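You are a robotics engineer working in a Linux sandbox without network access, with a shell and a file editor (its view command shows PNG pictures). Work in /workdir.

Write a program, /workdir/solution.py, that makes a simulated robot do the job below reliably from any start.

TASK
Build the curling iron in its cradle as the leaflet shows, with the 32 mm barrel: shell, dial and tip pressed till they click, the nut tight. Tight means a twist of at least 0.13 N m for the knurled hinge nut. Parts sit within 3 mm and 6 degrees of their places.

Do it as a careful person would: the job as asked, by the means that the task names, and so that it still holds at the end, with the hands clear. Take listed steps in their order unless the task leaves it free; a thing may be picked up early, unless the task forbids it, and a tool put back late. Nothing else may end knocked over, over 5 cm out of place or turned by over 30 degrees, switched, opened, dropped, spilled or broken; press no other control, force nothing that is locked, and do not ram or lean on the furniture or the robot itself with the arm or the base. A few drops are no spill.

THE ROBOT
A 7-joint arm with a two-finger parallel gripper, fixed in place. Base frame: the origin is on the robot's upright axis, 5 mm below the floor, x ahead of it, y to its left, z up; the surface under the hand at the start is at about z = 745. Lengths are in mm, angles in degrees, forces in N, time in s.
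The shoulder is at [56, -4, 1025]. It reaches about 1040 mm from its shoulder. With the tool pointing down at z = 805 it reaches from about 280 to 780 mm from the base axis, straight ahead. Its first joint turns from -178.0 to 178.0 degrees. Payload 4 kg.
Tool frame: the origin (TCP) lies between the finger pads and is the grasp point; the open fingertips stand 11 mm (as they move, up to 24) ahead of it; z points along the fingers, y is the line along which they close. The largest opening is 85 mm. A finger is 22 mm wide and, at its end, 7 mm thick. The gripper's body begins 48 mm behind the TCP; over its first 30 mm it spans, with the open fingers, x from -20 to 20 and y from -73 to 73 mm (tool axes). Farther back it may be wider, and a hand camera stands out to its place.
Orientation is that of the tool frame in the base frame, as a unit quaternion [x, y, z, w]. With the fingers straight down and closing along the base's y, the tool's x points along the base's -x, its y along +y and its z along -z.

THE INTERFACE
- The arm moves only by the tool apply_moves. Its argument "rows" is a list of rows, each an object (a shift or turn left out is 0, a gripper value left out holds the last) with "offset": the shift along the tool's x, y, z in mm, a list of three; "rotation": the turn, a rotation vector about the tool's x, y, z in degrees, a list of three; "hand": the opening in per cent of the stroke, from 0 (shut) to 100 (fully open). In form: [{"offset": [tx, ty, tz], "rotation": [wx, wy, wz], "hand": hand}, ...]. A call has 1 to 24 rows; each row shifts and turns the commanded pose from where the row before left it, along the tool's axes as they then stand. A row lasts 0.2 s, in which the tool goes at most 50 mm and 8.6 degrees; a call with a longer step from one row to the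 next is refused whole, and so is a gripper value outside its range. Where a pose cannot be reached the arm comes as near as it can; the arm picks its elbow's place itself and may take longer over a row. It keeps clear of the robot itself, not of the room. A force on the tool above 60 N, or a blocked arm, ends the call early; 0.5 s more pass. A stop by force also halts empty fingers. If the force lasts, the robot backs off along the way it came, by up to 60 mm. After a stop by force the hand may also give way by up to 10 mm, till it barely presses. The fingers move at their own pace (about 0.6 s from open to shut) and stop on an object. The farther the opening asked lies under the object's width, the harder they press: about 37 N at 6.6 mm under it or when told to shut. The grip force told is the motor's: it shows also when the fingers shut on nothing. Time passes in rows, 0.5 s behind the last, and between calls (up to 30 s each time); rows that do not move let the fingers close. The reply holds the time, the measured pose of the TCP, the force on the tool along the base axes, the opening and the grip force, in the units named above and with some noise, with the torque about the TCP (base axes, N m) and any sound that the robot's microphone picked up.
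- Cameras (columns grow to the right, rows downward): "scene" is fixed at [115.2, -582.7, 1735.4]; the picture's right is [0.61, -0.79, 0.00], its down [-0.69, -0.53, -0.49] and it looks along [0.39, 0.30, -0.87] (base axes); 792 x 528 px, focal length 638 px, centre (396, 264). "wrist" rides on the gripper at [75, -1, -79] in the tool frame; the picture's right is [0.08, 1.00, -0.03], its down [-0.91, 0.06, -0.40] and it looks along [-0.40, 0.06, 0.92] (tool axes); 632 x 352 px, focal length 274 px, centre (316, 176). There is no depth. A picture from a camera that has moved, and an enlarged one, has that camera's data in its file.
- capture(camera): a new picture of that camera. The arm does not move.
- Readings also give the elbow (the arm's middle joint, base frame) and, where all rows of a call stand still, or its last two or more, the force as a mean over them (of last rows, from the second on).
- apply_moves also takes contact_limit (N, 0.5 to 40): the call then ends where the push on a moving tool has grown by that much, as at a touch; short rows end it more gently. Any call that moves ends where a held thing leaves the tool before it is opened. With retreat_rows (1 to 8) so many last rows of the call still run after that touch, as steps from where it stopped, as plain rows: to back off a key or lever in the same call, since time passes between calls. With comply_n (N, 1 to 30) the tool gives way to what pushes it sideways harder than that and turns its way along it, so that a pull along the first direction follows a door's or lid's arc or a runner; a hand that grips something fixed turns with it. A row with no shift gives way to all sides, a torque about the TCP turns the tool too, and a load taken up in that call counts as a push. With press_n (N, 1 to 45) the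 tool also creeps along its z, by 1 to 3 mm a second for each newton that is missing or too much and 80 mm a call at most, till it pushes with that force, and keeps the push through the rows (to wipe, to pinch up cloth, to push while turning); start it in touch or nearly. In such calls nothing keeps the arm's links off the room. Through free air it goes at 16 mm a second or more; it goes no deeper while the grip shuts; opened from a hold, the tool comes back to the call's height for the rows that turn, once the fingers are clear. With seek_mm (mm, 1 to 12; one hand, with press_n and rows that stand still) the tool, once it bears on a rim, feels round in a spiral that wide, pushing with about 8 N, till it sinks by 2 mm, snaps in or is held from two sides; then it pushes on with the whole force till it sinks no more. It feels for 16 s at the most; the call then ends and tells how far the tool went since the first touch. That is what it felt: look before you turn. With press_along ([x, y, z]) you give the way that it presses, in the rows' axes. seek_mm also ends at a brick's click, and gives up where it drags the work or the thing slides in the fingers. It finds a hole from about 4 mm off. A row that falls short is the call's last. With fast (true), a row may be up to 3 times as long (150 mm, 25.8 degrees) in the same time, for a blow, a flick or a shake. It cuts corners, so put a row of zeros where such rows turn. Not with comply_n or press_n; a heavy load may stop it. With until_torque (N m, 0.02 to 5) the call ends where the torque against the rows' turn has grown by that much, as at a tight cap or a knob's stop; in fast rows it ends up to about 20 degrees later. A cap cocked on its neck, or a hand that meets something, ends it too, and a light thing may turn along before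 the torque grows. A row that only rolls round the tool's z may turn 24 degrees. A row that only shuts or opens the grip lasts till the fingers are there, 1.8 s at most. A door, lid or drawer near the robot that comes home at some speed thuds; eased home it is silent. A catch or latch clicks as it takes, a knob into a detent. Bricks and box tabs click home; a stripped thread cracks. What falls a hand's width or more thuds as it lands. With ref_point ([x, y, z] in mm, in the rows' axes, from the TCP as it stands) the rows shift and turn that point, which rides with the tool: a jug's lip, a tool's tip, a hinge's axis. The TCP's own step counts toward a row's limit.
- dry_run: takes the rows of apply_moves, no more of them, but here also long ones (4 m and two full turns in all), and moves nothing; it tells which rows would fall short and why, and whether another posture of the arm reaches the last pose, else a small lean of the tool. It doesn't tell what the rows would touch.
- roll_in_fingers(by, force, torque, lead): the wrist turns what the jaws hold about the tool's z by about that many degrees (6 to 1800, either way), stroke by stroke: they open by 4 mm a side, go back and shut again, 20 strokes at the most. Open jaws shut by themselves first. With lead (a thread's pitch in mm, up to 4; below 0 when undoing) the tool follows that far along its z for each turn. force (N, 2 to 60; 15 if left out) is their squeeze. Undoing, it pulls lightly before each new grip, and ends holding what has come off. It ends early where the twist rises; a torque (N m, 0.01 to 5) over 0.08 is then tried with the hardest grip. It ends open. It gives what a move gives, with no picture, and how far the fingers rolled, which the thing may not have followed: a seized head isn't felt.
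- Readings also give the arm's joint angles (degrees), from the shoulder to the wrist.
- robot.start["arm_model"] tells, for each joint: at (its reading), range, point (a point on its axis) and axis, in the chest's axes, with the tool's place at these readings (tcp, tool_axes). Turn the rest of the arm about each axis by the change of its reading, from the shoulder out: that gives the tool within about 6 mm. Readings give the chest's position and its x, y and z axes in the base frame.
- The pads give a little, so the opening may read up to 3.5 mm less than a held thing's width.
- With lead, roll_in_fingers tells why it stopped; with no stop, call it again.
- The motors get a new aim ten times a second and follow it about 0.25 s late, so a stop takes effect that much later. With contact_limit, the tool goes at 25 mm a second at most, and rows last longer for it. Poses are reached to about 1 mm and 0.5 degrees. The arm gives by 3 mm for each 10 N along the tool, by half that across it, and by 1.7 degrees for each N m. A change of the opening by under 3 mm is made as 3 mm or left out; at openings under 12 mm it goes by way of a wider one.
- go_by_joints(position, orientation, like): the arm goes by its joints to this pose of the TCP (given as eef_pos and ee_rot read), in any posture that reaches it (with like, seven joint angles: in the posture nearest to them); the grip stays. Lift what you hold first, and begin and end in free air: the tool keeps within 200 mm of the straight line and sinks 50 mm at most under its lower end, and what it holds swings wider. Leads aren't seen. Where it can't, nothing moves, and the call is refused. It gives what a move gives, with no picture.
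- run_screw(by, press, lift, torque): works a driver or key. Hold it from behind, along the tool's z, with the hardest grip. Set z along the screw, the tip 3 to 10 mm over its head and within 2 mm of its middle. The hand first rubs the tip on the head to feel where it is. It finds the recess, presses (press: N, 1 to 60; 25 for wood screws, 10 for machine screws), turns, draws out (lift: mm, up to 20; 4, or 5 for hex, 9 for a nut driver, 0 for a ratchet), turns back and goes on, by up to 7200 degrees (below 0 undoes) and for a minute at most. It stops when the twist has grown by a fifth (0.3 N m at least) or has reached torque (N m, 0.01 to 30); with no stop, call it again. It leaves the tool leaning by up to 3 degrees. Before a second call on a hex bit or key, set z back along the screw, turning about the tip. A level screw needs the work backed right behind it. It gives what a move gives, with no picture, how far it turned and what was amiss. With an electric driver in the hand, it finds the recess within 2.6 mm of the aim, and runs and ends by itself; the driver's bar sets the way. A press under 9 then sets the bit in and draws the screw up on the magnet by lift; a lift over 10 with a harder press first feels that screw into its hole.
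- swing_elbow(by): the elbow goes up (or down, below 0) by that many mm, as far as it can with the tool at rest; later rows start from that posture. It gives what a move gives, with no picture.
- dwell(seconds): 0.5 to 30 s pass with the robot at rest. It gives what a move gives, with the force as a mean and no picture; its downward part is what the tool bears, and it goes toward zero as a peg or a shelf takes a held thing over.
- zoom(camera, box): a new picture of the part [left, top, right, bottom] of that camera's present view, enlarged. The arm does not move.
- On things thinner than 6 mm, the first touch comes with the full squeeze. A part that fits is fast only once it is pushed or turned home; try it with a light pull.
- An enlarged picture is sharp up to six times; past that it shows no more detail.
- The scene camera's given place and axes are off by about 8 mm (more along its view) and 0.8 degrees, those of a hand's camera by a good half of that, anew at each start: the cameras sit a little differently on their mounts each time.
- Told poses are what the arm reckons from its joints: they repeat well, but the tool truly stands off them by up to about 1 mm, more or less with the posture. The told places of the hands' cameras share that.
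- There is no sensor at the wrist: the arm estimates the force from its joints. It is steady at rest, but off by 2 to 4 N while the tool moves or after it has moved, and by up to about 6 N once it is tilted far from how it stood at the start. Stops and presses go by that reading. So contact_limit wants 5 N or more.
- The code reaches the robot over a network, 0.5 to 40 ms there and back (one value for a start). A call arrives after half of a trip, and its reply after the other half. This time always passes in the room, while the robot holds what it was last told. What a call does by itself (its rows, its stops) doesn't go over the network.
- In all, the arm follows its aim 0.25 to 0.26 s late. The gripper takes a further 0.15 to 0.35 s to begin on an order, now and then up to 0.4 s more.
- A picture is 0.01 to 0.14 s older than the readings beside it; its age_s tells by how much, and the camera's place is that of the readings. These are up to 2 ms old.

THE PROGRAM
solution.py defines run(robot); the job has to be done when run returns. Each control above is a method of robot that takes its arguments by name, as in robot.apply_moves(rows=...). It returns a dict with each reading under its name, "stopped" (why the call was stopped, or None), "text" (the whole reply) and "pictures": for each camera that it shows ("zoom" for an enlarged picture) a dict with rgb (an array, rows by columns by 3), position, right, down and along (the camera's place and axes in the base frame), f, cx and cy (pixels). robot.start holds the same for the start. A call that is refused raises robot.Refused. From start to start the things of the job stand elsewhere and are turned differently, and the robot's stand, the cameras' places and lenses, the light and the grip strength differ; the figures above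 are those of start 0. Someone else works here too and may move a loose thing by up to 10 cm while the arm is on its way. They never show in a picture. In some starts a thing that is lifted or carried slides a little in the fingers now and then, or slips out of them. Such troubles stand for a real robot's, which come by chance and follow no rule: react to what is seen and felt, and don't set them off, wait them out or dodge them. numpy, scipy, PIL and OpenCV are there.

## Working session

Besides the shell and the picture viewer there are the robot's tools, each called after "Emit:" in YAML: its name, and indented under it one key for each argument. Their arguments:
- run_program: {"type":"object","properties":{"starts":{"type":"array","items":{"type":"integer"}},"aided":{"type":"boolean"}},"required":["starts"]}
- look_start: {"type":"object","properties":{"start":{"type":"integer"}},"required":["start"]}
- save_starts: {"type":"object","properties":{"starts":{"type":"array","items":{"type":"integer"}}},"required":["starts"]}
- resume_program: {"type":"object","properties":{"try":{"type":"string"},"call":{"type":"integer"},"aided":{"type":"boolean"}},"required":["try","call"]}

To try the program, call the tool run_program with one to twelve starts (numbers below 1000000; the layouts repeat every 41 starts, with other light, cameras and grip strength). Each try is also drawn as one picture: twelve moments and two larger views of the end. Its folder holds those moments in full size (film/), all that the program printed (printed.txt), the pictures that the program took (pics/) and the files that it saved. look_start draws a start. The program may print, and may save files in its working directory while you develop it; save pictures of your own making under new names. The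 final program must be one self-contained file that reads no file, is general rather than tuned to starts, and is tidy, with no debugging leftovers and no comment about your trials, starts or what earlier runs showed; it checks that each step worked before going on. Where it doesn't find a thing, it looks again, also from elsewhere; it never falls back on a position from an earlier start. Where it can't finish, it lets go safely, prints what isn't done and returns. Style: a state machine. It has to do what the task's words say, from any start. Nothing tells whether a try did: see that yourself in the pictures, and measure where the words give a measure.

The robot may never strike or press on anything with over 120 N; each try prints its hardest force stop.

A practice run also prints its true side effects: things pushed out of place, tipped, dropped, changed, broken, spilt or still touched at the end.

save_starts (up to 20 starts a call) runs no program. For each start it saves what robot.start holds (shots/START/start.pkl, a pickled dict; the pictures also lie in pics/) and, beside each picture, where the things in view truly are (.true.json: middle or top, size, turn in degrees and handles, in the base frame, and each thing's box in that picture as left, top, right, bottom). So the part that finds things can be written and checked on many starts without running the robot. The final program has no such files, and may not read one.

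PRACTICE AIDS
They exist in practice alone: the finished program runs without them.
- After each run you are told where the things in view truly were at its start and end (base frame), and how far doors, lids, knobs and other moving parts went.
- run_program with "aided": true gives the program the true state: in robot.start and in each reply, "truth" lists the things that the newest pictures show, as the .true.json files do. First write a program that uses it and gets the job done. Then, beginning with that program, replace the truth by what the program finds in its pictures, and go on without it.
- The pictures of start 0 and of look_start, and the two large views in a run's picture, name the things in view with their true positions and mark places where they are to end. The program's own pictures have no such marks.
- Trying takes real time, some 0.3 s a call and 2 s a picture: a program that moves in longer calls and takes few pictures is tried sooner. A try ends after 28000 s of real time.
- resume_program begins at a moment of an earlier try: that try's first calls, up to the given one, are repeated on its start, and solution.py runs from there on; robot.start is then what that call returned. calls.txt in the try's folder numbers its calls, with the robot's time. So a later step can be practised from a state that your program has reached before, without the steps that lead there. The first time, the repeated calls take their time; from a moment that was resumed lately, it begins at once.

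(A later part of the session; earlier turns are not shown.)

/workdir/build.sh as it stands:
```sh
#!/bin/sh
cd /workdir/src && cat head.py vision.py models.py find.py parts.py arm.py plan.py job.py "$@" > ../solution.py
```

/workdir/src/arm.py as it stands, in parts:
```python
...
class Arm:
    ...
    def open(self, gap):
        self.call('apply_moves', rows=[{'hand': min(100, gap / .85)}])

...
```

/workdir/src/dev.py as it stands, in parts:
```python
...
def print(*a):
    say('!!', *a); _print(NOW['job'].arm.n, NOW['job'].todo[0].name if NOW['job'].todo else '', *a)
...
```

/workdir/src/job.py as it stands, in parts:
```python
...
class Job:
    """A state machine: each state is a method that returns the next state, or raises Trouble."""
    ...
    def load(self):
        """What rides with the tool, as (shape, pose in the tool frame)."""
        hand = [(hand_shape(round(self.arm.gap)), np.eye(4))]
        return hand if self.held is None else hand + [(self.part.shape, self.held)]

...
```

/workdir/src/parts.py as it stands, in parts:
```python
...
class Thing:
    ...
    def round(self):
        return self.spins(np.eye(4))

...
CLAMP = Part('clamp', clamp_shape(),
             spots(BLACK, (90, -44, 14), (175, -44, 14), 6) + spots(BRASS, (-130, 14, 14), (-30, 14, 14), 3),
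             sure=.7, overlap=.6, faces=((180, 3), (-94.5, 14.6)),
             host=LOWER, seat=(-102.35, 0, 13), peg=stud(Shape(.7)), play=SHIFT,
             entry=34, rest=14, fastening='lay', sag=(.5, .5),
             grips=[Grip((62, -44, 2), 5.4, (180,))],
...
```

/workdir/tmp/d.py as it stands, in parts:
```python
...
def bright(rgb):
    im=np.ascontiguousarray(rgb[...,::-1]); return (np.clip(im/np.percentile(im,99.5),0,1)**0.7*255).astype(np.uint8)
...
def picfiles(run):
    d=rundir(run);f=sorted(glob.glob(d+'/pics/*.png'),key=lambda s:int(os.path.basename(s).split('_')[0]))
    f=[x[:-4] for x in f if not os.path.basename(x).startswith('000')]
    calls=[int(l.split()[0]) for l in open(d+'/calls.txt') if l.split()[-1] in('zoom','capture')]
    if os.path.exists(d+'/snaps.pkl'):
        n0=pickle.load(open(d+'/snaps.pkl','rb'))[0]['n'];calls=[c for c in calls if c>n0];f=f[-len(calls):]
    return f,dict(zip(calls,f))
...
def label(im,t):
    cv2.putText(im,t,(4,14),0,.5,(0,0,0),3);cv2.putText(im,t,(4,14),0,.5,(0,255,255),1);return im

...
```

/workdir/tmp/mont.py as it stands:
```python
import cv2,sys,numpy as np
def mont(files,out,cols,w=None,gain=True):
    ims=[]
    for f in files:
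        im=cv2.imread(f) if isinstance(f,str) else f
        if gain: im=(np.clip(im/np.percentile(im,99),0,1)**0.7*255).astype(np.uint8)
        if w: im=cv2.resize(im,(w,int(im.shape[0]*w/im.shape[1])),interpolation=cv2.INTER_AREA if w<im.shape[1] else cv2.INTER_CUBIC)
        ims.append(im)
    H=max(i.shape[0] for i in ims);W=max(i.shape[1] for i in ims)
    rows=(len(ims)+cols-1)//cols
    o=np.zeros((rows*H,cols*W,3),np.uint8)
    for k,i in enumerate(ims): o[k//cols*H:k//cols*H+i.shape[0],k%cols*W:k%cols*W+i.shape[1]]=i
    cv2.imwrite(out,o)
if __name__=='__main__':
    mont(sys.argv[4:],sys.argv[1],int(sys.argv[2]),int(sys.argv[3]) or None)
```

```bash
cd /workdir && sed -n 480,709p src/job.py; cat src/dev.py; cat src/parts.py
```

```text
        T = bench.free_place(part, self.held, arm.aim, self.grasp)
        first, *onward = T @ landing(self.held, self.grasp)
        self.travel(raised(first, 20))
        arm.line(raised(first, -3), step=3, contact_limit=7)
        arm.follow(onward, contact_limit=25)
        arm.open(self.grasp.opening)
        self.last_seen, self.held = T, None
        if tilt(T) < 1 and not self.grasp.askew:
            bench.at[part] = T
        arm.line(backed(arm.aim, 60), step=12)
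        self.setbacks += .5
        return self.inspect if self.setbacks < PATIENCE else self.finish

    def carry(self):
        self.goal = self.goal_for(self.held)
        self.travel(raised(self.short_of_goal(self.part.entry), 30 if self.part is TIP else 18))
        if not self.sits_well(self.sight_held()):
            raise Trouble(f'the {self.part.name} slid in the fingers')
        self.sight_cradle()
        if self.part.play:
            self.sight_host()
        self.goal = self.goal_for(self.held)
        return self.insert

    def insert(self):
        """Ease the part in; where it bears on a rim, lift it and try again a little to the side and turned."""
        arm, part = self.arm, self.part
        grid = np.array(list(product(np.arange(-2.4, 2.5, .2), repeat=2))) @ across(self.way)
        chance, turns, clear = np.exp(-norm(grid) / .6), cycle((0, 1, -1, 0, 2, -2)), part.entry
        arm.heard = ''
        for attempt in range(1, 25):
            spot, turn = grid[chance.argmax()], next(turns) * part.slack * (clear < 20)
            start = moved(self.short_of_goal(clear), self.seat(part), (0, 0, 0, 0, 0, turn))
            arm.settle(pose(spot) @ start, self.way)
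            arm.line(pose((clear + 4 - part.rest) * self.way) @ arm.aim, step=1.2, contact_limit=6)
            if part.rest + .8 < self.missing < part.snug:
                arm.push(self.way, 11)
            if self.missing < part.rest + 1.6:
                return getattr(self, part.fastening)
            if self.missing < clear - 7:
                chance = np.exp(-norm(grid - spot) / .6)
            for tried, weight in ((self.astray, .85), (spot, .5)):
                chance *= 1 - weight * np.exp(-(norm(grid - tried) / .5) ** 4)
            clear = self.missing + 2.5
            arm.line(pose(-2.5 * self.way) @ arm.aim)
            if attempt % 4 == 2 and self.sight_held().any():
                self.goal, chance = self.goal_for(self.held), np.exp(-norm(grid) / .6)
                clear = self.missing + 1
        arm.line(pose((self.missing - part.entry - 3) * self.way) @ arm.aim, step=3)
        raise Trouble(f'the {part.name} does not go in')

    def twist(self):
        """Work the button down its tight pin, turning it to and fro, till it sinks no more; the pads may slide."""
        arm, pin = self.arm, self.goal @ self.held
        for _ in range(22):
            start, before, advance = arm.aim, self.missing, 1.5 * self.way - .5 * self.astray
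            turns = enumerate((8, 16, 8, 0, -8, -16, -8, 0), 1)
            path = [pose(advance * i / 8) @ moved(start, pin, (0, 0, 0, 0, 0, turn)) for i, turn in turns]
            if not arm.follow(path, contact_limit=40) or self.missing < -6 or before - .35 < self.missing < .3:
                break
        return self.release

    def press(self):
        for force in self.part.forces:
            if not self.clicked:
                self.arm.push(self.way, force)
        if self.part is not TIP:
            return self.release
        if not self.clicked:
            self.arm.line(self.short_of_goal(TIP.entry + 3), step=3)
            raise Trouble('the tip does not click')
        return self.straighten

    def straighten(self):
        """Swing the barrel, which the nut drags along a little, back into line by its tip."""
        at = self.bench.at
        aside = (inv(at[CRADLE]) @ self.arm.pose @ self.held)[1, 3]
        swing = moved(np.eye(4), at[BARREL], (0, 0, 0, 0, 0, np.degrees(aside / -TIP.seat[0])))
        self.arm.line(swing @ self.arm.pose, step=1)
        self.goal, at[BARREL] = swing @ self.goal, swing @ at[BARREL]
        return self.release

    def lay(self):
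        """Lower the clamp. It rolls in the fingers unfelt if its ring has caught on the stud, so look first."""
        self.sight_held()
        ring = apply(self.goal @ self.held, (0, 0, 0)) - self.seat(CLAMP)[:3, 3]
        if ring[2] > 2.8:
            self.arm.line(raised(self.arm.aim, 25), step=5)
            raise Trouble('the ring of the clamp missed the stud')
        self.arm.line(pose((self.missing + 2) * self.way) @ self.arm.aim, step=1.2, contact_limit=6)
        return self.release

    def screw(self):
        """Turn the nut till fresh grips with the full twist move it no farther; the pads may creep a little.

        The hand tends to ride up as it rolls, so it is set back onto the nut between the rounds.
        """
        arm, stalls = self.arm, 0
        height, stud = self.missing, (arm.pose @ self.held)[:2, 3]
        for _ in range(12):
            reply = arm.call('roll_in_fingers', by=540, force=20, torque=NUT_TORQUE, lead=1)
            arm.aim, height = arm.pose, max(.5, height - reply['fingers rolled'] / 360)
            if 'torque asked for' in (reply['stopped'] or ''):
                stalls += (reply['fingers rolled'] < 10) + (reply['fingers rolled'] < 45)
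            if stalls >= 2:
                break
            arm.open(self.grasp.opening)
            arm.line(down((*stud, self.goal[2, 3] + height), heading(arm.aim[:, 0])), step=2, contact_limit=8)
        else:
            self.faults.add(NUT)
        return self.release

    def let_go(self):
        arm = self.arm
        arm.line(arm.pose, step=3)
        arm.open(self.grasp.width + 8)
        self.bench.at[self.part], self.held = self.goal @ self.held, None
        arm.line(raised(arm.aim, 25), step=9)
        arm.line(raised(arm.aim, 35))

    def release(self):
        self.let_go()
        return self.check

    def check(self):
        """See that the part sits, or has clicked; if not, press it down from above.

        A loose part that won't sit is taken afresh. One that may be fast is left, as its host would come along.
        """
        part = self.part
        self.arm.shut()
        if part.fastening == 'press':
            for force in (30, 40):
                if not self.clicked:
                    self.press_down(part, force)
            done, fast = self.clicked, self.sight_built(part)[1]
        else:
            done, fast = self.make_sit(part), part is NUT and NUT not in self.faults
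            if part is BUTTON and not done:     # if it clings to a pad, it draws the board out of its place
                fast = self.sight_built(BUTTON, 2.5)[0] or not self.sight_built(BOARD)[0]
        if not done and not fast:
            self.faults.discard(part)
            raise Trouble(f'the {part.name} does not sit as it should')
        if not done:
            self.faults.add(part)
        self.next_part()
        return self.set_dial if part is DIAL else self.inspect

    def set_dial(self):
        """A dial that slid in the fingers under the push has also turned; bring its pointer back into line."""
        arm, width = self.arm, DIAL.grips[0].width
        tool = self.bench.at[DIAL] @ down((0, 0, 5 + fingertips(width)), 180)
        turn = self.sight_pointer()
        for _ in range(3):
            if abs(turn) > 2:
                arm.open(width + 10)
                self.travel(raised(tool, 15))
                try:
                    if arm.line(tool, contact_limit=8):
                        arm.shut()
                        arm.follow(straight(arm.aim, arm.aim @ flat(yaw=np.clip(turn, -30, 30)), 1, 2))
                finally:
                    arm.open(width + 10)
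                arm.line(raised(tool, 40), step=9)
                turn = self.sight_pointer()
        if abs(turn) > 6:
            self.faults.add(DIAL)
        return self.inspect

    def inspect(self):
        """Before the shell is closed, and at the end, see that earlier parts have not shifted.

        A board or swivel that has come out is put in once more.
        """
        if not self.todo:
            self.faults |= {part for part in (UPPER, BARREL, CLAMP, TIP) if not self.sight_built(part)[0]}
            return self.level_swivel
        if self.part is UPPER:
            for part in (BOARD, SWIVEL, *self.faults & {BUTTON}):
                if self.make_sit(part):
                    self.faults.discard(part)
                elif part not in self.faults:
                    self.faults.add(part)
                    self.todo.insert(0, part)
                    raise Trouble(f'the {part.name} has come out of its place')
            self.bench.at[BOARD] = self.seat(BOARD)     # where the upper shell is going to hold it
        return self.approach

    def level_swivel(self):
        """The swivel tips toward its heavy boot as the iron is worked on, so it is set level last of all."""
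        placed, flush = self.sight_built(SWIVEL)
        for _ in range(3):
            if not flush:
                self.prop_boot()
                placed, flush = self.sight_built(SWIVEL)
        if not placed:
            self.faults.add(SWIVEL)
        return self.finish

    def recover(self):
        """After trouble: put down what is held, and look afresh."""
        arm = self.arm
        if arm.contorted:
            self.unwind()
        if self.held is not None:
            arm.rest()
            if arm.gap > self.grasp.width / 2:
                return self.set_down
            self.held, self.last_seen = None, arm.pose @ self.held
        if self.todo and self.part in SPARES and self.setbacks > 2:
            self.next_part()
        if self.setbacks >= PATIENCE or not self.todo:
            return self.finish
        if self.bench.outline is None:
            return self.find_cradle
        return self.approach

    def finish(self):
        """Draw back from the work. What is still held is first lowered till it rests."""
        arm = self.arm
        if self.held is not None:
            arm.line(raised(arm.aim, self.bench.table - arm.aim[2, 3]), step=4, contact_limit=7)
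            self.goal = arm.pose
            self.let_go()
        radius, azimuth, _, spin, _, _ = arm.kinematics.polar(arm.aim)
        self.travel(arm.kinematics.from_polar((420, azimuth, self.bench.table + 300, np.clip(spin, -120, 120), 0, 0)))


def run(robot):
    Job(robot).run()


# ---- development hooks
import pickle, time, sys, os, traceback
np.set_printoptions(precision=2, suppress=True, linewidth=200)
LOG, LINES, NOW = [], [], {'state': ''}
def say(*a): LINES.append(' '.join(str(x) for x in a))
_print = print
def print(*a):
    say('!!', *a); _print(NOW['job'].arm.n, NOW['job'].todo[0].name if NOW['job'].todo else '', *a)
def xyy(T): return np.r_[T[:3, 3], Rotation.from_matrix(T[:3, :3]).as_euler('ZYX', degrees=True)]
_call, _shot = Arm.call, Arm.shot
def call(self, name, **a):
    self.n = getattr(self, 'n', 0) + 1
    r = _call(self, name, **a)
    if r.get('truth'): self.truth = r['truth']
    if name not in ('capture', 'zoom'):
        base = 'clock eef_pos ee_rot ft_force moment finger_gap gripper_force joint elbow chest mean joints stopped truth'.split()
        extra = [l for l in r['text'].split('\n') if l.strip() and l.split(':')[0].split()[0] not in base]
        job = NOW['job']; fine = NOW.get('state') in FINE
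        if name != 'swing_elbow' and (extra or r['stopped'] or (fine and 'contact_limit' in a) or a.get('rows', [{}])[0].get('hand') == 0 and NOW.get('state') == 'take'):
            e = ''
            if fine: e = 'err %s rot %s' % (job.bench.at[CRADLE][:3, :3].T @ (self.pose - job.goal)[:3, 3], change(job.goal, self.pose, job.bench.at[CRADLE])[3:].round(1))
            say('     ', self.n, name[:5], a.get('contact_limit', ''), e, 'F', r.get('mean force', r['ft_force']), 'gap', r['finger_gap'], (r['stopped'] or '').split(': the force on the tool changed')[0], ' | '.join(extra))
    return r
FINE = ('insert', 'press', 'screw', 'release', 'check', 'lay', 'twist')
def shot(self, box=None):
    s = _shot(self, box)
    self.k = getattr(self, 'k', 0) + 1
    s.meta = dict(k=self.k, n=self.n, kind='wrist' if box is None else 'zoom', T=self.pose, gap=self.gap, fix=self.camera_fix)
    return s
Arm.call, Arm.shot = call, shot
ALL = [CRADLE, LEAFLET, COLUMN, *PLAINEST_FIRST]
BYSHAPE = {id(t.shape): t for t in ALL}
BYSHAPE.update({id(t.peg): Thing('peg ' + t.name, t.peg) for t in STEPS if t.peg})
def record(tag, shots, thing, T, fit):
    LOG.append(dict(tag=tag, shots=[s.meta for s in shots], name=thing.name, T=fit.pose, T0=T, share=fit.share, part=NOW['job'].todo[0].name if NOW['job'].todo else '', state=NOW['state'],
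                    hiders=[(BYSHAPE[id(s)].name, K) for s, K in shots[0].hiders[1:] if id(s) in BYSHAPE] if shots else [], truth=getattr(NOW['job'].arm, 'truth', None)))
    job = NOW['job']; F = T
    if tag == 'sight_held': F = pose(T[:3, 3], job.arm.pose[:3, :3])
    say('   #%d' % (len(LOG) - 1), tag, thing.name, len(shots), '%.2f' % fit.share, change(T, fit.pose, F))
_refine, _match, _calibrate = refine, match, calibrate
def refine(shots, shape, T, *a, **k):
    fit = _refine(shots, shape, T, *a, **k); tag = sys._getframe(1).f_code.co_name
    if tag == '<genexpr>': tag = sys._getframe(2).f_code.co_name
    if tag == 'from_two_sides': tag = sys._getframe(3).f_code.co_name
    if tag == 'sight_built': T = NOW['job'].seat(BYSHAPE[id(shape)])
    if tag == 'sight_held': T = NOW['job'].arm.pose @ NOW['job'].held
    if tag == 'sight_host': T = NOW['job'].bench.at[NOW['job'].part.host]
    if hasattr(Job, tag) and id(shape) in BYSHAPE: record(tag, shots, BYSHAPE[id(shape)], T, fit)
    return fit
def match(shots, thing, T, *a, **k):
    fit = _match(shots, thing, T, *a, **k); tag = sys._getframe(1).f_code.co_name
    if hasattr(Job, tag): record(tag, shots, thing, T[0], fit)
    return fit
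def calibrate(*a):
    r = _calibrate(*a); say('   calib', xyy(r[0])[:4], change(np.eye(4), r[1]), '%.2f' % r[2]); return r
def traced(name):
    inner = getattr(Job, name)
    def state(self):
        NOW['state'] = name; t = time.process_time()
        more = ''
        if name == 'take': more = 'polar %s final %s opening %s width %s' % (self.arm.kinematics.polar(self.goal).round(), self.grasp.final, self.grasp.opening, self.grasp.width)
        say(getattr(self.arm, 'n', 0), 't%.0f cpu%.0f' % (self.arm.reply['clock'], t), name.upper(), self.todo[0].name if self.todo else '', more)
        SNAPS.append(snapshot(self, name))
        return inner(self)
    state.__name__ = name
    setattr(Job, name, state)
SNAPS = []
def snapshot(job, state):
    d = {k: v for k, v in vars(job).items() if k not in ('arm', 'bench', 'todo', 'overview', 'failed', 'grasp', 'find_cradle', 'faults')}
    return pickle.loads(pickle.dumps(dict(n=getattr(job.arm, 'n', 0), state=state, job=d, todo=[p.name for p in job.todo], grasp=job.grasp and tuple(job.grasp), at={t.name: T for t, T in job.bench.at.items()}, table=job.bench.table,
        outline=job.bench.outline, fix=job.arm.camera_fix, aim=job.arm.aim, mount=job.arm.mount, start=NOW['start'])))
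_names = list(vars(Job))
for _n in _names[_names.index('find_cradle'):]:
    if not _n.startswith('_') and _n not in ('sits_well', 'let_go'): traced(_n)
def run(robot):
    S = globals().get('RESUME')
    if S:
        now = robot.start; robot.start = dict(S['start']); robot.start['pictures'] = {'wrist': dict(S['start']['pictures']['wrist'], rgb=np.zeros((352, 632, 3), np.uint8))}
    NOW['start'] = dict(robot.start, truth=None, pictures={'wrist': dict(robot.start['pictures']['wrist'], rgb=None)})
    job = NOW['job'] = Job(robot)
    if S:
        by = {t.name: t for t in ALL}; a = job.arm; a._read(now); a.aim, a.camera_fix, a.n = S['aim'], S['fix'], S['n']
        vars(job).update(S['job']); job.todo = [by[n] for n in S['todo']]; job.grasp = S['grasp'] and Grasp(*S['grasp'])
        job.bench.at = {by[n]: T for n, T in S['at'].items()}; job.bench.table = S['table']; job.bench.outline = S['outline'] if 'outline' in S else cv2.convexHull(np.float32(np.vstack([np.array(S['covered']) + d for d in ((50, 0), (-50, 0), (0, 50), (0, -50))])))
        job.find_cradle = getattr(job, S['state'])
    global PATIENCE; PATIENCE = 6
    try: job.run()
    except Exception: print(traceback.format_exc()[-900:])
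    finally:
        _print('cpu %.0f' % time.process_time())
        pickle.dump(LOG, open('log.pkl', 'wb')); pickle.dump(SNAPS, open('snaps.pkl', 'wb')); open('log.txt', 'w').write('\n'.join(LINES) + '\n')

# ---------------------------------------------------------------- how each part is found, taken and put in

# A grip: where the fingertips go in the part's frame, the width there, and the headings that the camera may have.
Grip = namedtuple('Grip', 'point width yaws')
ALONG, ASLANT = (0, 180), (0, 180, 25, -25, 155, 205)
ANY = tuple(sorted(range(0, 360, 15), key=lambda yaw: abs((yaw + 90) % 180 - 90)))


@dataclass(eq=False)
class Thing:
    name: str
    shape: Shape
    colours: list = ()      # (colour, point) that it shows from above
    sure: float = .74       # the share of its edges that a close picture meets at least
    axis: tuple = (0, 0, 0)     # about which it is round
    flips: tuple = (0,)     # turns at which it looks much the same from afar
    faces: tuple = ()       # (roll, pitch) of the other ways in which it may lie
    margin: float = 0       # room to keep from it beyond the usual
    overlap: float = .3     # the share of it that may reach over another thing

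    def spins(self, T):
        """Whether it looks the same from all sides at this pose."""
        return abs(T[2, :3] @ self.axis) > .9

    @property
    def round(self):
        return self.spins(np.eye(4))

    def middle(self, T):
        """The level frame under the middle of the thing at this pose."""
        hull = self.shape.hull
        return flat(*apply(T, (hull.min(0) + hull.max(0)) / 2)[:2], apply(T, hull)[:, 2].min(), heading(T[:, 0]))

    def resting(self, R, up):
        """Its pose on the ground at the origin, tipped from the orientation R till this direction of it points up."""
        T = pose(R=rot(tipping(R @ up, Z)) @ R)
        return pose(-self.middle(T)[:3, 3]) @ T

    @cached_property
    def tumbled(self):
        """Its poses at the origin on its other faces."""
        return [self.resting(R, R[2]) for R in (rot(pitch * Y) @ rot(roll * X) for roll, pitch in self.faces)]

    def variants(self, T):
        """This pose, and the other ways in which the thing may lie at that place."""
        upright = T if tilt(T) < 20 else self.middle(T) @ self.resting(np.eye(3), Z)
        poses = [T] + [upright @ flat(yaw=yaw) for yaw in self.flips if yaw or upright is not T]
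        small = norm(self.shape.hull).max() < 50
        for face in self.tumbled:
            step = 360 if self.spins(face) else 30 if small else 180
            poses += [self.middle(T) @ flat(0, y, 0, yaw) @ face
                      for yaw in range(0, 360, step) for y in ((0,) if small else (-6, 6))]
        return poses


@dataclass(eq=False)
class Part(Thing):
    host: Thing = None      # what it goes onto
    seat: tuple = ()        # its place in the host's frame
    peg: Shape = None       # the piece of the host to aim by, where the rest is hidden
    play: tuple = ()        # how far the host may have shifted and turned since it was measured
    way: tuple = (0, 0, -1)     # the direction in which it goes to its seat
    entry: float = 12       # this far short of the seat it is still clear of everything
    rest: float = 0         # this far short of the seat the fastening takes over
    snug: float = 5         # this far short of the seat it may begin to need a firmer push
    fastening: str = 'release'
    forces: tuple = (15, 35)    # the pushes that are tried till it sits or clicks
    top: tuple = ()         # where the shut fingers may press it down
    slack: float = 0        # by how much to turn it where it doesn't go in
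    sag: tuple = (0, 0)     # how far it may roll and pitch in the fingers
    grips: tuple = ()       # grips with which it can be put in
    handles: tuple = ()     # further grips, only to bring it to a better place
    waist: tuple = ()       # where a long part is taken when it lies on another face
    swings: tuple = ((40, 75), (35, 75), (50, 80), (30, 80), (55, 75), (20, 75))    # (lean, turn) to set it upright


def spots(colour, a, b, n):
    return [(colour, p) for p in np.linspace(a, b, n)]


def cross(colour, radius, z):
    return spots(colour, (-radius, 0, z), (radius, 0, z), 2) + spots(colour, (0, -radius, z), (0, radius, z), 2)


def barrel_looks(radius, collar):
    return barrel_shape(radius), (spots(BRASS, (-135, -8, 1.7 * radius), (-30, 8, 1.7 * radius), 5)
                                  + spots(collar, (-18.5, -7, 2 * radius), (-18.5, 7, 2 * radius), 5))


SHIFT = (1.5, 1.5, 0, 0, 0, 0)
CRADLE = Thing('cradle', cradle_shape(), spots(GREY, (-160, -25, 8), (190, -25, 8), 6))
LEAFLET = Thing('leaflet', leaflet_shape(), margin=10, colours=(
    spots(BLACK, (120, -68, 50), (180, -68, 50), 4) + spots(BLACK, (-30, -66, 55), (15, -72, 43), 4)))
COLUMN = Thing('robot', Shape().lathe((0, 0, 0), Z, [(0, 75), (400, 75)]), margin=10)
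THIN_BARREL, THICK_BARREL = SPARES = [
    Part(f'{size} mm barrel', *barrel_looks(size / 2, collar),
         handles=[Grip((-60, 0, 5), size, ALONG), Grip((3, 0, 14), 21.8, ALONG), Grip((-110, 0, 5), size, ALONG)])
    for size, collar in ((25, BLUE), (38, GREEN))]

LOWER = Part('lower shell', lower_shell_shape(), spots(BLACK, (-95, 0, 8), (80, 0, 8), 8),
             flips=ALONG, faces=((90, 0), (-90, 0), (115, 0), (-115, 0), (180, 10)),
             host=CRADLE, seat=(84.5, 0, 16.8), entry=17, rest=1, top=(0, 0, 8.35), slack=.2, sag=(0, .5),
             grips=[Grip((x, 0, 3), 36, ALONG) for x in (-8, -25, 10, -42)],
             handles=[Grip((-102.35, 0, 20), 6, ANY), Grip((35, 0, 3), 36, ALONG)],
             waist=(-8, 0, 8.5), swings=[(0, 45), (25, 70)])
BARREL = Part('32 mm barrel', *barrel_looks(16, RED), faces=[(roll, 0) for roll in (60, -60, 115, -115, 180)],
              host=LOWER, seat=(-102.05, 0, .4), entry=48, top=(-30, 0, 32.5), slack=.9, sag=(0, .5),
              grips=[Grip((3, 0, 14), 21.8, (180,))], handles=[Grip((-60, 0, 5), 32, ALONG)],
              waist=(-60, 0, 16.5), swings=[(20, 42)])
BOARD = Part('board', board_shape(),
             spots(GREEN, (-42, 0, 2), (42, 0, 2), 2) + spots(BLUE, (-30, -5, 16), (-30, 5, 16), 2)
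             + [(BLACK, (2, 0, 18))], faces=((100, 0), (-100, 0)),
             host=LOWER, seat=(-.5, 0, 8.35), entry=13, top=(1.6, 0, 18.8), slack=.4, sag=(0, .5),
             grips=[Grip((1.6, 0, 10.5), 17.4, ALONG)], handles=[Grip((-29.6, 0, 21), 6, ANY)],
             waist=(1.6, 0, 9.4), swings=[(0, 45), (10, 55)])
SWIVEL = Part('swivel', swivel_shape(), spots(GREY, (-5, 0, 17), (35, 0, 17), 4),
              flips=(0, 90, 180, 270), faces=((90, 6), (0, -90)),
              host=LOWER, seat=(69.3, 0, 8.35), entry=13, top=(-6, 0, 17.6), slack=.9, forces=(6, 6),
              grips=[Grip((0, 0, 10.2), 23.1, ALONG)],
              handles=[Grip((0, 0, 3), 23.1, ASLANT), Grip((33, 0, 2), 17, ASLANT),
                       Grip((15.3, 0, 3), 51.3, (90, 270))])
BUTTON = Part('button', button_shape(), spots(RED, (0, 0, 6), (0, 0, 18), 2),
              axis=(0, 0, 1), faces=((101.5, 0), (180, 0)),
              host=BOARD, seat=(30.5, 0, 12.1), play=(.8, .8, 0, 0, 0, .3),
              entry=11, rest=7, fastening='twist', top=(0, 0, 19), forces=(15,),
              grips=[Grip((0, 0, 8), 11.8, ANY)])
UPPER = Part('upper shell', upper_shell_shape(), spots(BLACK, (-75, 9, 16), (75, 9, 16), 8),
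             flips=ALONG, faces=((90, 0), (-90, 0), (180, 0)),
             host=LOWER, seat=(0, 0, 17.4), slack=.2,
             entry=31, snug=7.6, rest=1.6, fastening='press', top=(2, 0, 17), forces=(12, 20, 30, 40),
             grips=[Grip((x, 0, 2.5), 35.6, ALONG) for x in (0, -15, 15, -30)],
             handles=[Grip((0, 0, 2.5), 35.6, (15, -15, 165, 195, 30, -30, 150, 210))],
             waist=(0, 0, 8.5), swings=[(0, 45)])
DIAL = Part('dial', dial_shape(), cross(GREY, 7, 12), axis=(0, 0, 1), faces=((90, 0), (180, 0)),
            host=BOARD, seat=(-29.6, 0, 26.3), peg=dial_shaft(Shape(.7)), play=SHIFT,
            entry=13, rest=3, fastening='press', top=(0, 0, 14), forces=(12, 20, 30, 40),
            grips=[Grip((0, 0, 2.5), 21.5, ANY)])
CLAMP = Part('clamp', clamp_shape(),
             spots(BLACK, (90, -44, 14), (175, -44, 14), 6) + spots(BRASS, (-130, 14, 14), (-30, 14, 14), 3),
             sure=.7, overlap=.6, faces=((180, 3), (-94.5, 14.6)),
             host=LOWER, seat=(-102.35, 0, 13), peg=stud(Shape(.7)), play=SHIFT,
             entry=34, rest=14, fastening='lay', sag=(.5, .5),
             grips=[Grip((62, -44, 2), 5.4, (180,))],
             handles=[Grip((62, -44, 2), 5.4, (0,)), Grip((100, -44, 2), 17, ALONG)],
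             waist=(62, -44, 8.5), swings=((40, 80), (30, 75)))
NUT = Part('nut', nut_shape(), cross(BRASS, 7, 12), axis=(0, 0, 1), faces=((90, 0), (180, 0)),
           host=LOWER, seat=(-102.35, 0, 38.6), peg=stud(Shape(.7)), play=SHIFT,
           entry=14, rest=7, fastening='screw',
           grips=[Grip((0, 0, 4.5), 21.5, ANY)])
TIP = Part('tip', tip_shape(), cross(BLACK, 8, 20), sure=.72,
           axis=(1, 0, 0), flips=tuple(range(0, 360, 45)), faces=((0, 90), (0, -90)),
           host=BARREL, seat=(-156.2, 0, .75), play=(.8, .5, 0, 0, 0, 2.5), way=(1, 0, 0),
           entry=14, rest=3, fastening='press', forces=(10, 15, 20, 25),
           grips=[Grip((0, 0, 6), 31.5, (0,))],
           handles=[Grip((0, 0, 6), 31.5, (180,)), Grip((0, 0, 6), 25.8, (90, 270))])

STEPS = [LOWER, BARREL, BOARD, SWIVEL, BUTTON, UPPER, DIAL, CLAMP, NUT, TIP]
PLAINEST_FIRST = [BARREL, THICK_BARREL, THIN_BARREL, BOARD, CLAMP, LOWER, UPPER, BUTTON, NUT, TIP, DIAL, SWIVEL]
```

```bash
cd /workdir && head -5 runs/115_start476/calls.txt; tail -40 runs/115_start476/calls.txt; ls runs/115_start476/pics | tail -20; ls tmp | tail -60 | tr '\n' ' '; ls; cat tmp/x30.py | head -40; cat tmp/res*.py | head -30
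```

```text
1 0.9 s apply_moves
2 8.0 s go_by_joints
3 9.9 s apply_moves
4 14.3 s apply_moves
5 15.4 s dwell
132 209.1 s apply_moves
133 210.8 s apply_moves
134 215.2 s apply_moves
135 216.3 s dwell
136 216.3 s capture
137 217.8 s apply_moves
138 219.0 s dwell
139 219.0 s capture
140 220.5 s apply_moves
141 221.6 s dwell
142 221.7 s capture
143 225.4 s apply_moves
144 226.2 s apply_moves
145 227.3 s dwell
146 227.3 s zoom
147 227.3 s zoom
148 232.4 s apply_moves
149 237.1 s apply_moves
150 238.2 s dwell
151 238.2 s zoom
152 238.3 s zoom
153 242.8 s apply_moves
154 243.9 s dwell
155 243.9 s zoom
156 244.0 s zoom
157 244.8 s apply_moves
158 245.5 s apply_moves
159 246.2 s apply_moves
160 247.9 s apply_moves
161 249.2 s apply_moves
162 250.1 s apply_moves
163 259.1 s dwell
164 291.5 s apply_moves
165 292.2 s apply_moves
166 293.4 s apply_moves
167 294.5 s apply_moves
168 295.2 s apply_moves
169 297.9 s apply_moves
170 298.6 s apply_moves
171 299.4 s swing_elbow
159_zoom.json
159_zoom.png
165_wrist.json
165_wrist.png
168_wrist.json
168_wrist.png
171_wrist.json
171_wrist.png
176_zoom.json
176_zoom.png
177_zoom.json
177_zoom.png
181_zoom.json
181_zoom.png
182_zoom.json
182_zoom.png
186_zoom.json
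186_zoom.png
187_zoom.json
187_zoom.png
q69.py q7.py q70.py q71.py q72.py q73.py q74.py q75.py q76.py q77.py q78.py q79.py q8.py q80.py q81.py q82.py q83.py q84.py q85.py q86.py q9.py res.py rows.pkl s0.py s1.py s2.py s3.py s4.py s40.pkl s5.py s6.py s7.py s8.py sb.py tab.py tab2.py tr.py v.py x1.py x2.py x20.py x21.py x22.py x23.py x24.py x25.py x26.py x27.py x28.py x29.py x3.py x30.py x4.py x5.py x6.py x7.py x8.py y6.py y7.py y8.py build.sh
data
old
pics
runs
shots
solution.py
src
src_bak1
src_bak10
src_bak11
src_bak12
src_bak13
src_bak14
src_bak2
src_bak3
src_bak4
src_bak5
src_bak6
src_bak7
src_bak8
src_bak9
start0
tmp

# practice only: go on after the lower shell was set down; stop once it is in
_ap = Job.approach
def approach(self):
    if not hasattr(self, 'begun'):
        self.begun = 1; self.arm.aim = self.arm.pose
        self.bench.at[LOWER] = flat(241.9, -634.2, 740.1, -93.6) @ flat(13.7)
    return _ap(self) if self.part is LOWER else None
Job.approach = approach
PATIENCE_DEV = 3
_rec = Job.recover
Job.recover = lambda self: None if self.setbacks > 2 else _rec(self)
# res.py RUN STATE PARTNAME [k] [extra files]: build a solution that resumes there
import sys,pickle,glob,os,base64,zlib
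a=sys.argv[1].split('_');d=glob.glob('/workdir/runs/%03d_'%int(a[0])+('start'+a[1] if len(a)>1 else '*'))[0]
S=[s for s in pickle.load(open(d+'/snaps.pkl','rb')) if s['state']==sys.argv[2] and sys.argv[3] in (s['todo']+['end'])[0]]
rest=sys.argv[4:];k=int(rest.pop(0)) if rest and rest[0].lstrip('-').isdigit() else 0
S=S[k]
open('/workdir/tmp/_res.py','w').write("\nimport base64,zlib\nRESUME = pickle.loads(zlib.decompress(base64.b64decode(%r)))\n"%base64.b64encode(zlib.compress(pickle.dumps(S))))
os.system('/workdir/build.sh dev.py ../tmp/_res.py '+' '.join('../'+r for r in rest));print(os.path.basename(d),S['n'])
```

```bash
cd /workdir && sed -n 1,40p src/find.py; grep -n "def inland" -A5 src/find.py; grep -n "def leaflet_shape" -A32 src/models.py; grep -n "def clamp_shape" -A19 src/models.py; awk '$2>690 && $2<760' runs/115_start479/calls.txt | head -80 | tr '\n' ';'
```

```text
# ---------------------------------------------------------------- finding things on the table

BLACK, RED, BRASS, GREEN, BLUE, GREY = range(6)


def colours(rgb, span):
    """How much each pixel looks like each of the six colours; black is what is dark and narrower than the span."""
    r, g, b = np.log(rgb + 12).transpose(2, 0, 1)
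    light = np.maximum(np.maximum(r, g), b)
    tint = light - np.minimum(np.minimum(r, g), b)
    dark = cv2.morphologyEx(light, cv2.MORPH_CLOSE, np.ones((span, span))) - light
    signs = [np.minimum(dark - .4, .6 - tint), r - g - .2, np.minimum(g - b - .1, .2 + r - g),
             np.minimum(g - r - .15, g - b), np.minimum(b - r - .3, b - g - .1), np.minimum(.45 - tint, .8 - dark)]
    return np.clip(np.stack(signs) * 4, 0, 1)


def table_outline(shots, cradle):
    """The outline of the table's top: of the largest patch that has the colour seen round the cradle."""
    x, y = np.meshgrid(np.arange(-400, 1200, 10.), np.arange(-1200, 900, 10.))
    ground = np.c_[x.ravel(), y.ravel(), np.full(x.size, cradle[2, 3])]
    weights = np.array([shot.shows(ground) / norm(ground - shot.cam[:3, 3]) ** 4 for shot in shots])[..., None]
    seen = np.array([shot.sample(shot.project(ground.reshape(*x.shape, 3)), 2).reshape(-1, 3) for shot in shots])
    r, g, b = np.log((weights * seen).sum(0) / (weights.sum(0) + 1e-20) + 12).T
    tint = np.c_[r - g, b - g, g / 5]
    near = abs(CRADLE.shape.distance(apply(inv(cradle), ground)) - 40) < 30
    alike = np.uint8(norm(tint - np.median(tint[near], 0)) < .11).reshape(x.shape)
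    patches = cv2.connectedComponents(cv2.morphologyEx(alike, cv2.MORPH_OPEN, np.ones((3, 3))))[1].ravel()
    return cv2.convexHull(np.float32(ground[patches == np.bincount(patches[patches > 0]).argmax(), :2]))


class Chart:
    """What a set of shots shows over a part of the table: colours and level edges, height by height."""

    CELL = 2        # mm
    RIM = 50        # cells of blank margin round a layer
    SPAN = 440      # how far from its camera a shot is used

    def __init__(self, shots, table, outline, corner, size):
        self.shots, self.table, self.outline, self.corner = shots, table, outline, np.array(corner, float)
117:def inland(outline, points):
118-    """How far these points lie within an outline, at least."""
119-    return min(cv2.pointPolygonTest(outline, p[:2], True) for p in points)
120-
121-
122-def covered(thing, T, taken):
126:def leaflet_shape():
127-    s = Shape(8).prism([(-96.5, 0), (97, 0), (55, 265)], -210, 210, 0, edges=False)
128-    return s.line((-210, 55, 265), (-210, -96.5, 1), (210, -96.5, 1), (210, 55, 265), (-210, 55, 265))
129-
130-
131-def fingertips(gap):
132-    """How far the fingertips stand ahead of the TCP at this opening."""
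133-    return np.interp(gap, (13, 25, 42, 59, 85), (24.3, 23.6, 21.5, 18.3, 11.3))
134-
135-
136-@lru_cache(None)
137-def hand_shape(gap):
138-    """The fingers with their linkage and the gripper's body, in the tool frame."""
139-    s, tip, g = Shape(), fingertips(gap), gap / 2
140-    for k in (-1, 1):
141-        s.box(-11.5, 11.5, k * (g - .6), k * (g + 6.7), tip - 37.5, tip + .3, edges=False)
142-        s.box(-7.5, 7.5, k * (g + 6), k * (g + 13), tip - 46, tip - 8, edges=False)
143-        knuckle = [(g, tip - 43), (g + 13, tip - 43), (24, -85), (4, -85)]
144-        link = [(g + 13, tip - 45), (g + 28, tip - 45), (58 + .35 * g, tip - 78), (58 + .35 * g, -95), (30, -95)]
145-        for outline, half in ((knuckle, 19.5), (link, 13.5)):
146-            s.prism([(k * y, z) for y, z in outline], -half, half, 0, edges=False)
147-    s.box(40, 104, -22, 22, -125, -90, edges=False).box(40, 95, -48, 48, -185, -135, edges=False)
148-    return s.box(-20, 20, -38, 38, -80, -48, edges=False).box(-40, 40, -45, 45, -350, -78, edges=False)
149-
95:def clamp_shape():
96-    s = Shape().lathe((0, 0, 0), Z, [(20.8, 10), (25, 10)]).ring((0, 0, 25), Z, 3.45)
97-    s.lathe((0, -44, 8.5), X, [(78.2, 3.9), (85.5, 8.5), (177.4, 8.5), (183.6, 5.8)])
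98-    wire = [(7, -16.5, 22.9), (13.6, -30.2, 22.7), (47, -44, 8.5), (78.2, -44, 8.5)]
99-    for a, b in zip(wire, wire[1:]):
100-        s.rod(a, b, 2.7)
101-    s.prism([(-8, -1.4), (-39, 5.4), (-39, 11.6), (-8, 8)], 20.8, 25)
102-    s.box(9, 20.5, -3.6, 3.6, 20.8, 25, at=flat(yaw=-66.6))
103-    arc = np.radians(np.linspace(-10.5, 63.6, 5))
104-    outer, inner = (np.c_[r * np.cos(arc), 3.5 + r * np.sin(arc)] for r in (18.8, 17.3))
105-    for i in range(4):
106-        s.prism([outer[i], outer[i + 1], inner[i + 1], inner[i]], -137.3, -27.5, 0, edges=False)
107-    for x in (-137.3, -27.5):
108-        s.line(*[(x, *p) for p in outer])
109-    for p in (outer[0], outer[-1], inner[0], inner[-1]):
110-        s.line((-137.3, *p), (-27.5, *p))
111-    return s
112-
113-
114-def nut_shape():
556 691.0 s swing_elbow;557 692.2 s dwell;558 692.2 s zoom;559 692.3 s zoom;560 693.8 s swing_elbow;561 695.0 s dwell;562 695.0 s zoom;563 695.1 s zoom;564 697.9 s apply_moves;565 698.8 s swing_elbow;566 699.9 s dwell;567 699.9 s zoom;568 700.0 s zoom;569 703.8 s apply_moves;570 704.5 s apply_moves;571 705.4 s swing_elbow;572 706.5 s dwell;573 706.6 s zoom;574 706.6 s zoom;575 708.7 s apply_moves;576 709.5 s swing_elbow;577 710.7 s dwell;578 710.7 s zoom;579 710.8 s zoom;580 712.5 s apply_moves;581 713.4 s swing_elbow;582 714.5 s dwell;583 714.6 s zoom;584 714.6 s zoom;585 719.6 s apply_moves;586 720.4 s swing_elbow;587 721.6 s dwell;588 721.6 s zoom;589 721.6 s zoom;590 724.5 s apply_moves;591 725.4 s swing_elbow;592 726.5 s dwell;593 726.5 s zoom;594 726.6 s zoom;595 728.2 s swing_elbow;596 729.4 s dwell;597 729.4 s zoom;598 729.5 s zoom;599 732.8 s apply_moves;600 733.7 s swing_elbow;601 734.8 s dwell;602 734.8 s zoom;603 734.9 s zoom;604 735.7 s swing_elbow;605 736.9 s dwell;606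 736.9 s zoom;607 737.0 s zoom;608 738.2 s swing_elbow;609 739.4 s dwell;610 739.4 s zoom;611 739.5 s zoom;612 741.5 s swing_elbow;613 742.7 s dwell;614 742.7 s zoom;615 742.7 s zoom;616 744.0 s swing_elbow;617 745.1 s dwell;618 745.2 s zoom;619 745.2 s zoom;620 746.6 s swing_elbow;621 747.8 s dwell;622 747.8 s zoom;623 747.9 s zoom;624 751.1 s swing_elbow;625 752.2 s dwell;626 752.2 s zoom;627 752.3 s zoom;628 753.9 s swing_elbow;629 755.0 s dwell;630 755.1 s zoom;631 755.1 s zoom;632 756.4 s swing_elbow;633 757.6 s dwell;634 757.6 s zoom;635 757.6 s zoom;
```

```bash
cd /workdir && awk '$2>625 && $2<692' runs/115_start479/calls.txt | tr '\n' ';'; cat > tmp/q87.py <<'E'
exec(open('/workdir/tmp/d.py').read())
run='115_479'
f,byc=picfiles(run)
ims=[]
for c in sorted(byc):
    if 505<c<560:
        p=json.load(open(byc[c]+'.json')); print(c,os.path.basename(byc[c]),np.round(p['position']),np.round(p['right'],2))
        if len(ims)<15 and c>515: ims.append(label(cv2.resize(bright(cv2.imread(byc[c]+'.png')[...,::-1]),(632,352)),str(c)))
mont(ims,'/workdir/tmp/a.png',3,gain=False)
E
python3 tmp/q87.py
```

```text
492 625.5 s dwell;493 625.5 s zoom;494 625.7 s capture;495 625.8 s zoom;496 626.7 s apply_moves;497 627.4 s apply_moves;498 628.1 s apply_moves;499 628.9 s apply_moves;500 629.6 s apply_moves;501 632.5 s apply_moves;502 634.6 s apply_moves;503 637.4 s apply_moves;504 641.1 s apply_moves;505 641.8 s apply_moves;506 642.9 s apply_moves;507 644.1 s apply_moves;508 645.0 s apply_moves;509 646.1 s apply_moves;510 649.2 s apply_moves;511 650.4 s dwell;512 650.4 s capture;513 650.6 s zoom;514 652.1 s apply_moves;515 653.2 s dwell;516 653.2 s zoom;517 653.4 s zoom;518 654.6 s apply_moves;519 657.0 s apply_moves;520 658.1 s dwell;521 658.2 s zoom;522 658.2 s zoom;523 658.3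 s zoom;524 662.4 s apply_moves;525 663.5 s dwell;526 663.5 s zoom;527 663.6 s zoom;528 663.6 s zoom;529 664.4 s apply_moves;530 665.2 s apply_moves;531 665.9 s apply_moves;532 666.6 s apply_moves;533 667.4 s apply_moves;534 669.1 s apply_moves;535 670.5 s apply_moves;536 671.5 s apply_moves;537 672.7 s dwell;538 672.7 s zoom;539 672.8 s zoom;540 672.8 s zoom;541 674.9 s apply_moves;542 676.0 s dwell;543 676.8 s apply_moves;544 679.1 s apply_moves;545 680.0 s swing_elbow;546 681.1 s dwell;547 681.1 s capture;548 682.5 s apply_moves;549 683.3 s swing_elbow;550 684.5 s dwell;551 684.5 s capture;552 685.9 s apply_moves;553 686.8 s swing_elbow;554 687.9 s dwell;555 688.0 s capture;556 691.0 s swing_elbow;512 560_wrist [ 682. -215.  943.] [-0.17 -0.98  0.01]
513 561_zoom [ 682. -215.  943.] [-0.17 -0.98  0.01]
516 564_zoom [ 710. -324.  942.] [-0.17 -0.99  0.  ]
517 565_zoom [ 710. -324.  942.] [-0.17 -0.99  0.  ]
521 569_zoom [ 511. -186.  930.] [-0.91 -0.41  0.01]
522 570_zoom [ 511. -186.  930.] [-0.91 -0.41  0.01]
523 571_zoom [ 511. -186.  930.] [-0.91 -0.41  0.01]
526 575_zoom [ 511. -186.  875.] [-0.91 -0.41  0.01]
527 576_zoom [ 511. -186.  875.] [-0.91 -0.41  0.01]
528 577_zoom [ 511. -186.  875.] [-0.91 -0.41  0.01]
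538 587_zoom [ 510. -187.  864.] [-0.92 -0.4   0.01]
539 588_zoom [ 510. -187.  864.] [-0.92 -0.4   0.01]
540 589_zoom [ 510. -187.  864.] [-0.92 -0.4   0.01]
547 596_wrist [ 379. -185. 1193.] [-0.97  0.24  0.01]
551 600_wrist [ 320. -262. 1193.] [-0.88  0.48  0.01]
555 604_wrist [ 244. -319. 1193.] [-0.72  0.69  0.01]
558 607_zoom [ 244. -319. 1193.] [-0.72  0.69  0.01]
559 608_zoom [ 244. -319. 1193.] [-0.72  0.69  0.01]
```

```bash
cd /workdir && cat > tmp/x31.py <<'E'

# practice only: stop at the first set_down trouble, or when the clamp is about to be carried
_rec = Job.recover
def recover(self):
    if self.part is CLAMP or self.setbacks > 2: return None
    return _rec(self)
Job.recover = recover
_ins = Job.insert
def insert(self):
    return None if self.part is CLAMP else _ins(self)
Job.insert = insert
E
./build.sh dev.py ../tmp/x31.py; ls tmp/s*.py; head -50 tmp/s8.py; nproc
```

```text
tmp/s0.py
tmp/s1.py
tmp/s2.py
tmp/s3.py
tmp/s4.py
tmp/s5.py
tmp/s6.py
tmp/s7.py
tmp/s8.py
tmp/sb.py
exec(open('/workdir/tmp/d.py').read())
F=pickle.load(open('data/fix.pkl','rb'));ims=[]
for a in sys.argv[1:]:
    s,n=a.split(':');s=int(s)
    shots,T,z,tr=survey(s,F[s][0]);T['cradle']=F[s][1]
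    for sh in shots: sh.hiders.append((SH['leaflet'],T['leaflet']))
    ch=Chart(shots,z,(-150,-960),(1140,1620));known=[]
    for th in things():
        if th.name==n: break
        known.append((th.shape,T[th.name]))
    c=ch.candidates(th,known);f=[ch.confirm(th,C) for _,C in c]
    print(a,[('%.2f %.2f'%(v,x.share),change(T[n],C)[[0,1,5]].round(),change(T[n],x.pose)[[0,1,5]].round()) for (v,C),x in zip(c,f)][:3])
    for sh in sorted(shots,key=lambda s:norm((s.project(T[n][:3,3])-(316,150))*(.3,1)))[:3]:
        im=overlay(sh,[(th.shape,f[0].pose)]);cv2.circle(im,tuple(int(v) for v in sh.project(T[n][:3,3])),25,(0,255,255),1);ims.append(label(im,a))
mont(ims,'tmp/a.png',3,gain=False)
2
```

Emit:
run_program:
  starts: [476,479]

```text
start 476: the program ran to its end; ended at 709 s after 580 calls; force stops 0; side effects: mi clamp is still touched; picture: runs/116_start476/film.png
truly, at the start (base frame, mm): lower handle shell middle [364.0, -721.0, 758.0], turned -23.0 degrees; medium barrel middle [658.0, -112.0, 750.0], turned 57.0 degrees; control board middle [145.0, -421.0, 752.0], turned 65.0 degrees; cord swivel middle [522.0, -2.0, 742.0], turned -84.0 degrees; power button middle [102.0, -574.0, 743.0], turned 30.0 degrees; iron clamp middle [344.0, -217.0, 747.0], turned -102.0 degrees; upper handle shell middle [233.0, -611.0, 742.0], turned -122.0 degrees; heat dial middle [93.0, -725.0, 741.0], turned -52.0 degrees; knurled hinge nut middle [620.0, 55.0, 741.0], turned 73.0 degrees; cool tip middle [649.0, 100.0, 749.0], turned -176.0 degrees; thin barrel middle [637.0, -7.0, 749.0], turned 41.0 degrees; thick barrel middle [756.0, -188.0, 753.0], turned 25.0 degrees
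truly, at the end (base frame, mm): lower handle shell middle [435.0, -415.0, 775.0], turned -133.0 degrees; medium barrel middle [533.0, -309.0, 768.0], turned -134.0 degrees; cord swivel middle [368.0, -488.0, 767.0], turned -133.0 degrees; iron clamp middle [468.0, -354.0, 829.0], turned -133.0 degrees; upper handle shell middle [426.0, -425.0, 776.0], turned -133.0 degrees; heat dial middle [446.0, -403.0, 792.0], turned -132.0 degrees; knurled hinge nut middle [620.0, 55.0, 741.0], turned 73.0 degrees; leaflet middle [626.0, -493.0, 866.0], turned -136.0 degrees; thick barrel middle [756.0, -188.0, 753.0], turned 25.0 degrees; thin barrel middle [637.0, -7.0, 749.0], turned 41.0 degrees
580 clamp Not done: clamp, nut, tip.
cpu 64

start 479: the program ran to its end; ended at 701 s after 411 calls; force stops 0; side effects: none; picture: runs/116_start479/film.png
truly, at the start (base frame, mm): lower handle shell middle [601.0, -553.0, 758.0], turned -139.0 degrees; medium barrel middle [697.0, 151.0, 750.0], turned 92.0 degrees; control board middle [425.0, -391.0, 752.0], turned -20.0 degrees; cord swivel middle [435.0, -508.0, 743.0], turned -117.0 degrees; power button middle [590.0, -19.0, 743.0], turned 159.0 degrees; iron clamp middle [465.0, -155.0, 747.0], turned 111.0 degrees; upper handle shell middle [367.0, -511.0, 742.0], turned -87.0 degrees; heat dial middle [495.0, 47.0, 741.0], turned -6.0 degrees; knurled hinge nut middle [663.0, -445.0, 741.0], turned -64.0 degrees; cool tip middle [565.0, 144.0, 749.0], turned -167.0 degrees
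truly, at the end (base frame, mm): lower handle shell middle [536.0, -187.0, 750.0], turned 105.0 degrees; medium barrel middle [697.0, 151.0, 750.0], turned 92.0 degrees; control board middle [425.0, -391.0, 752.0], turned -20.0 degrees; cord swivel middle [435.0, -508.0, 743.0], turned -117.0 degrees; power button middle [590.0, -19.0, 743.0], turned 159.0 degrees; iron clamp middle [462.0, -152.0, 747.0], turned 111.0 degrees; upper handle shell middle [367.0, -511.0, 742.0], turned -87.0 degrees; heat dial middle [495.0, 47.0, 741.0], turned -6.0 degrees; cool tip middle [565.0, 144.0, 749.0], turned -167.0 degrees; thin barrel middle [630.0, 153.0, 749.0], turned 86.0 degrees; leaflet middle [913.0, -297.0, 866.0], turned -89.0 degrees
152 lower shell approach: the lower shell is no longer where it was
411 lower shell approach: the lower shell is no longer where it was
411 lower shell Not done: lower shell, 32 mm barrel, board, swivel, button, upper shell, dial, clamp, nut, tip.
cpu 403
```

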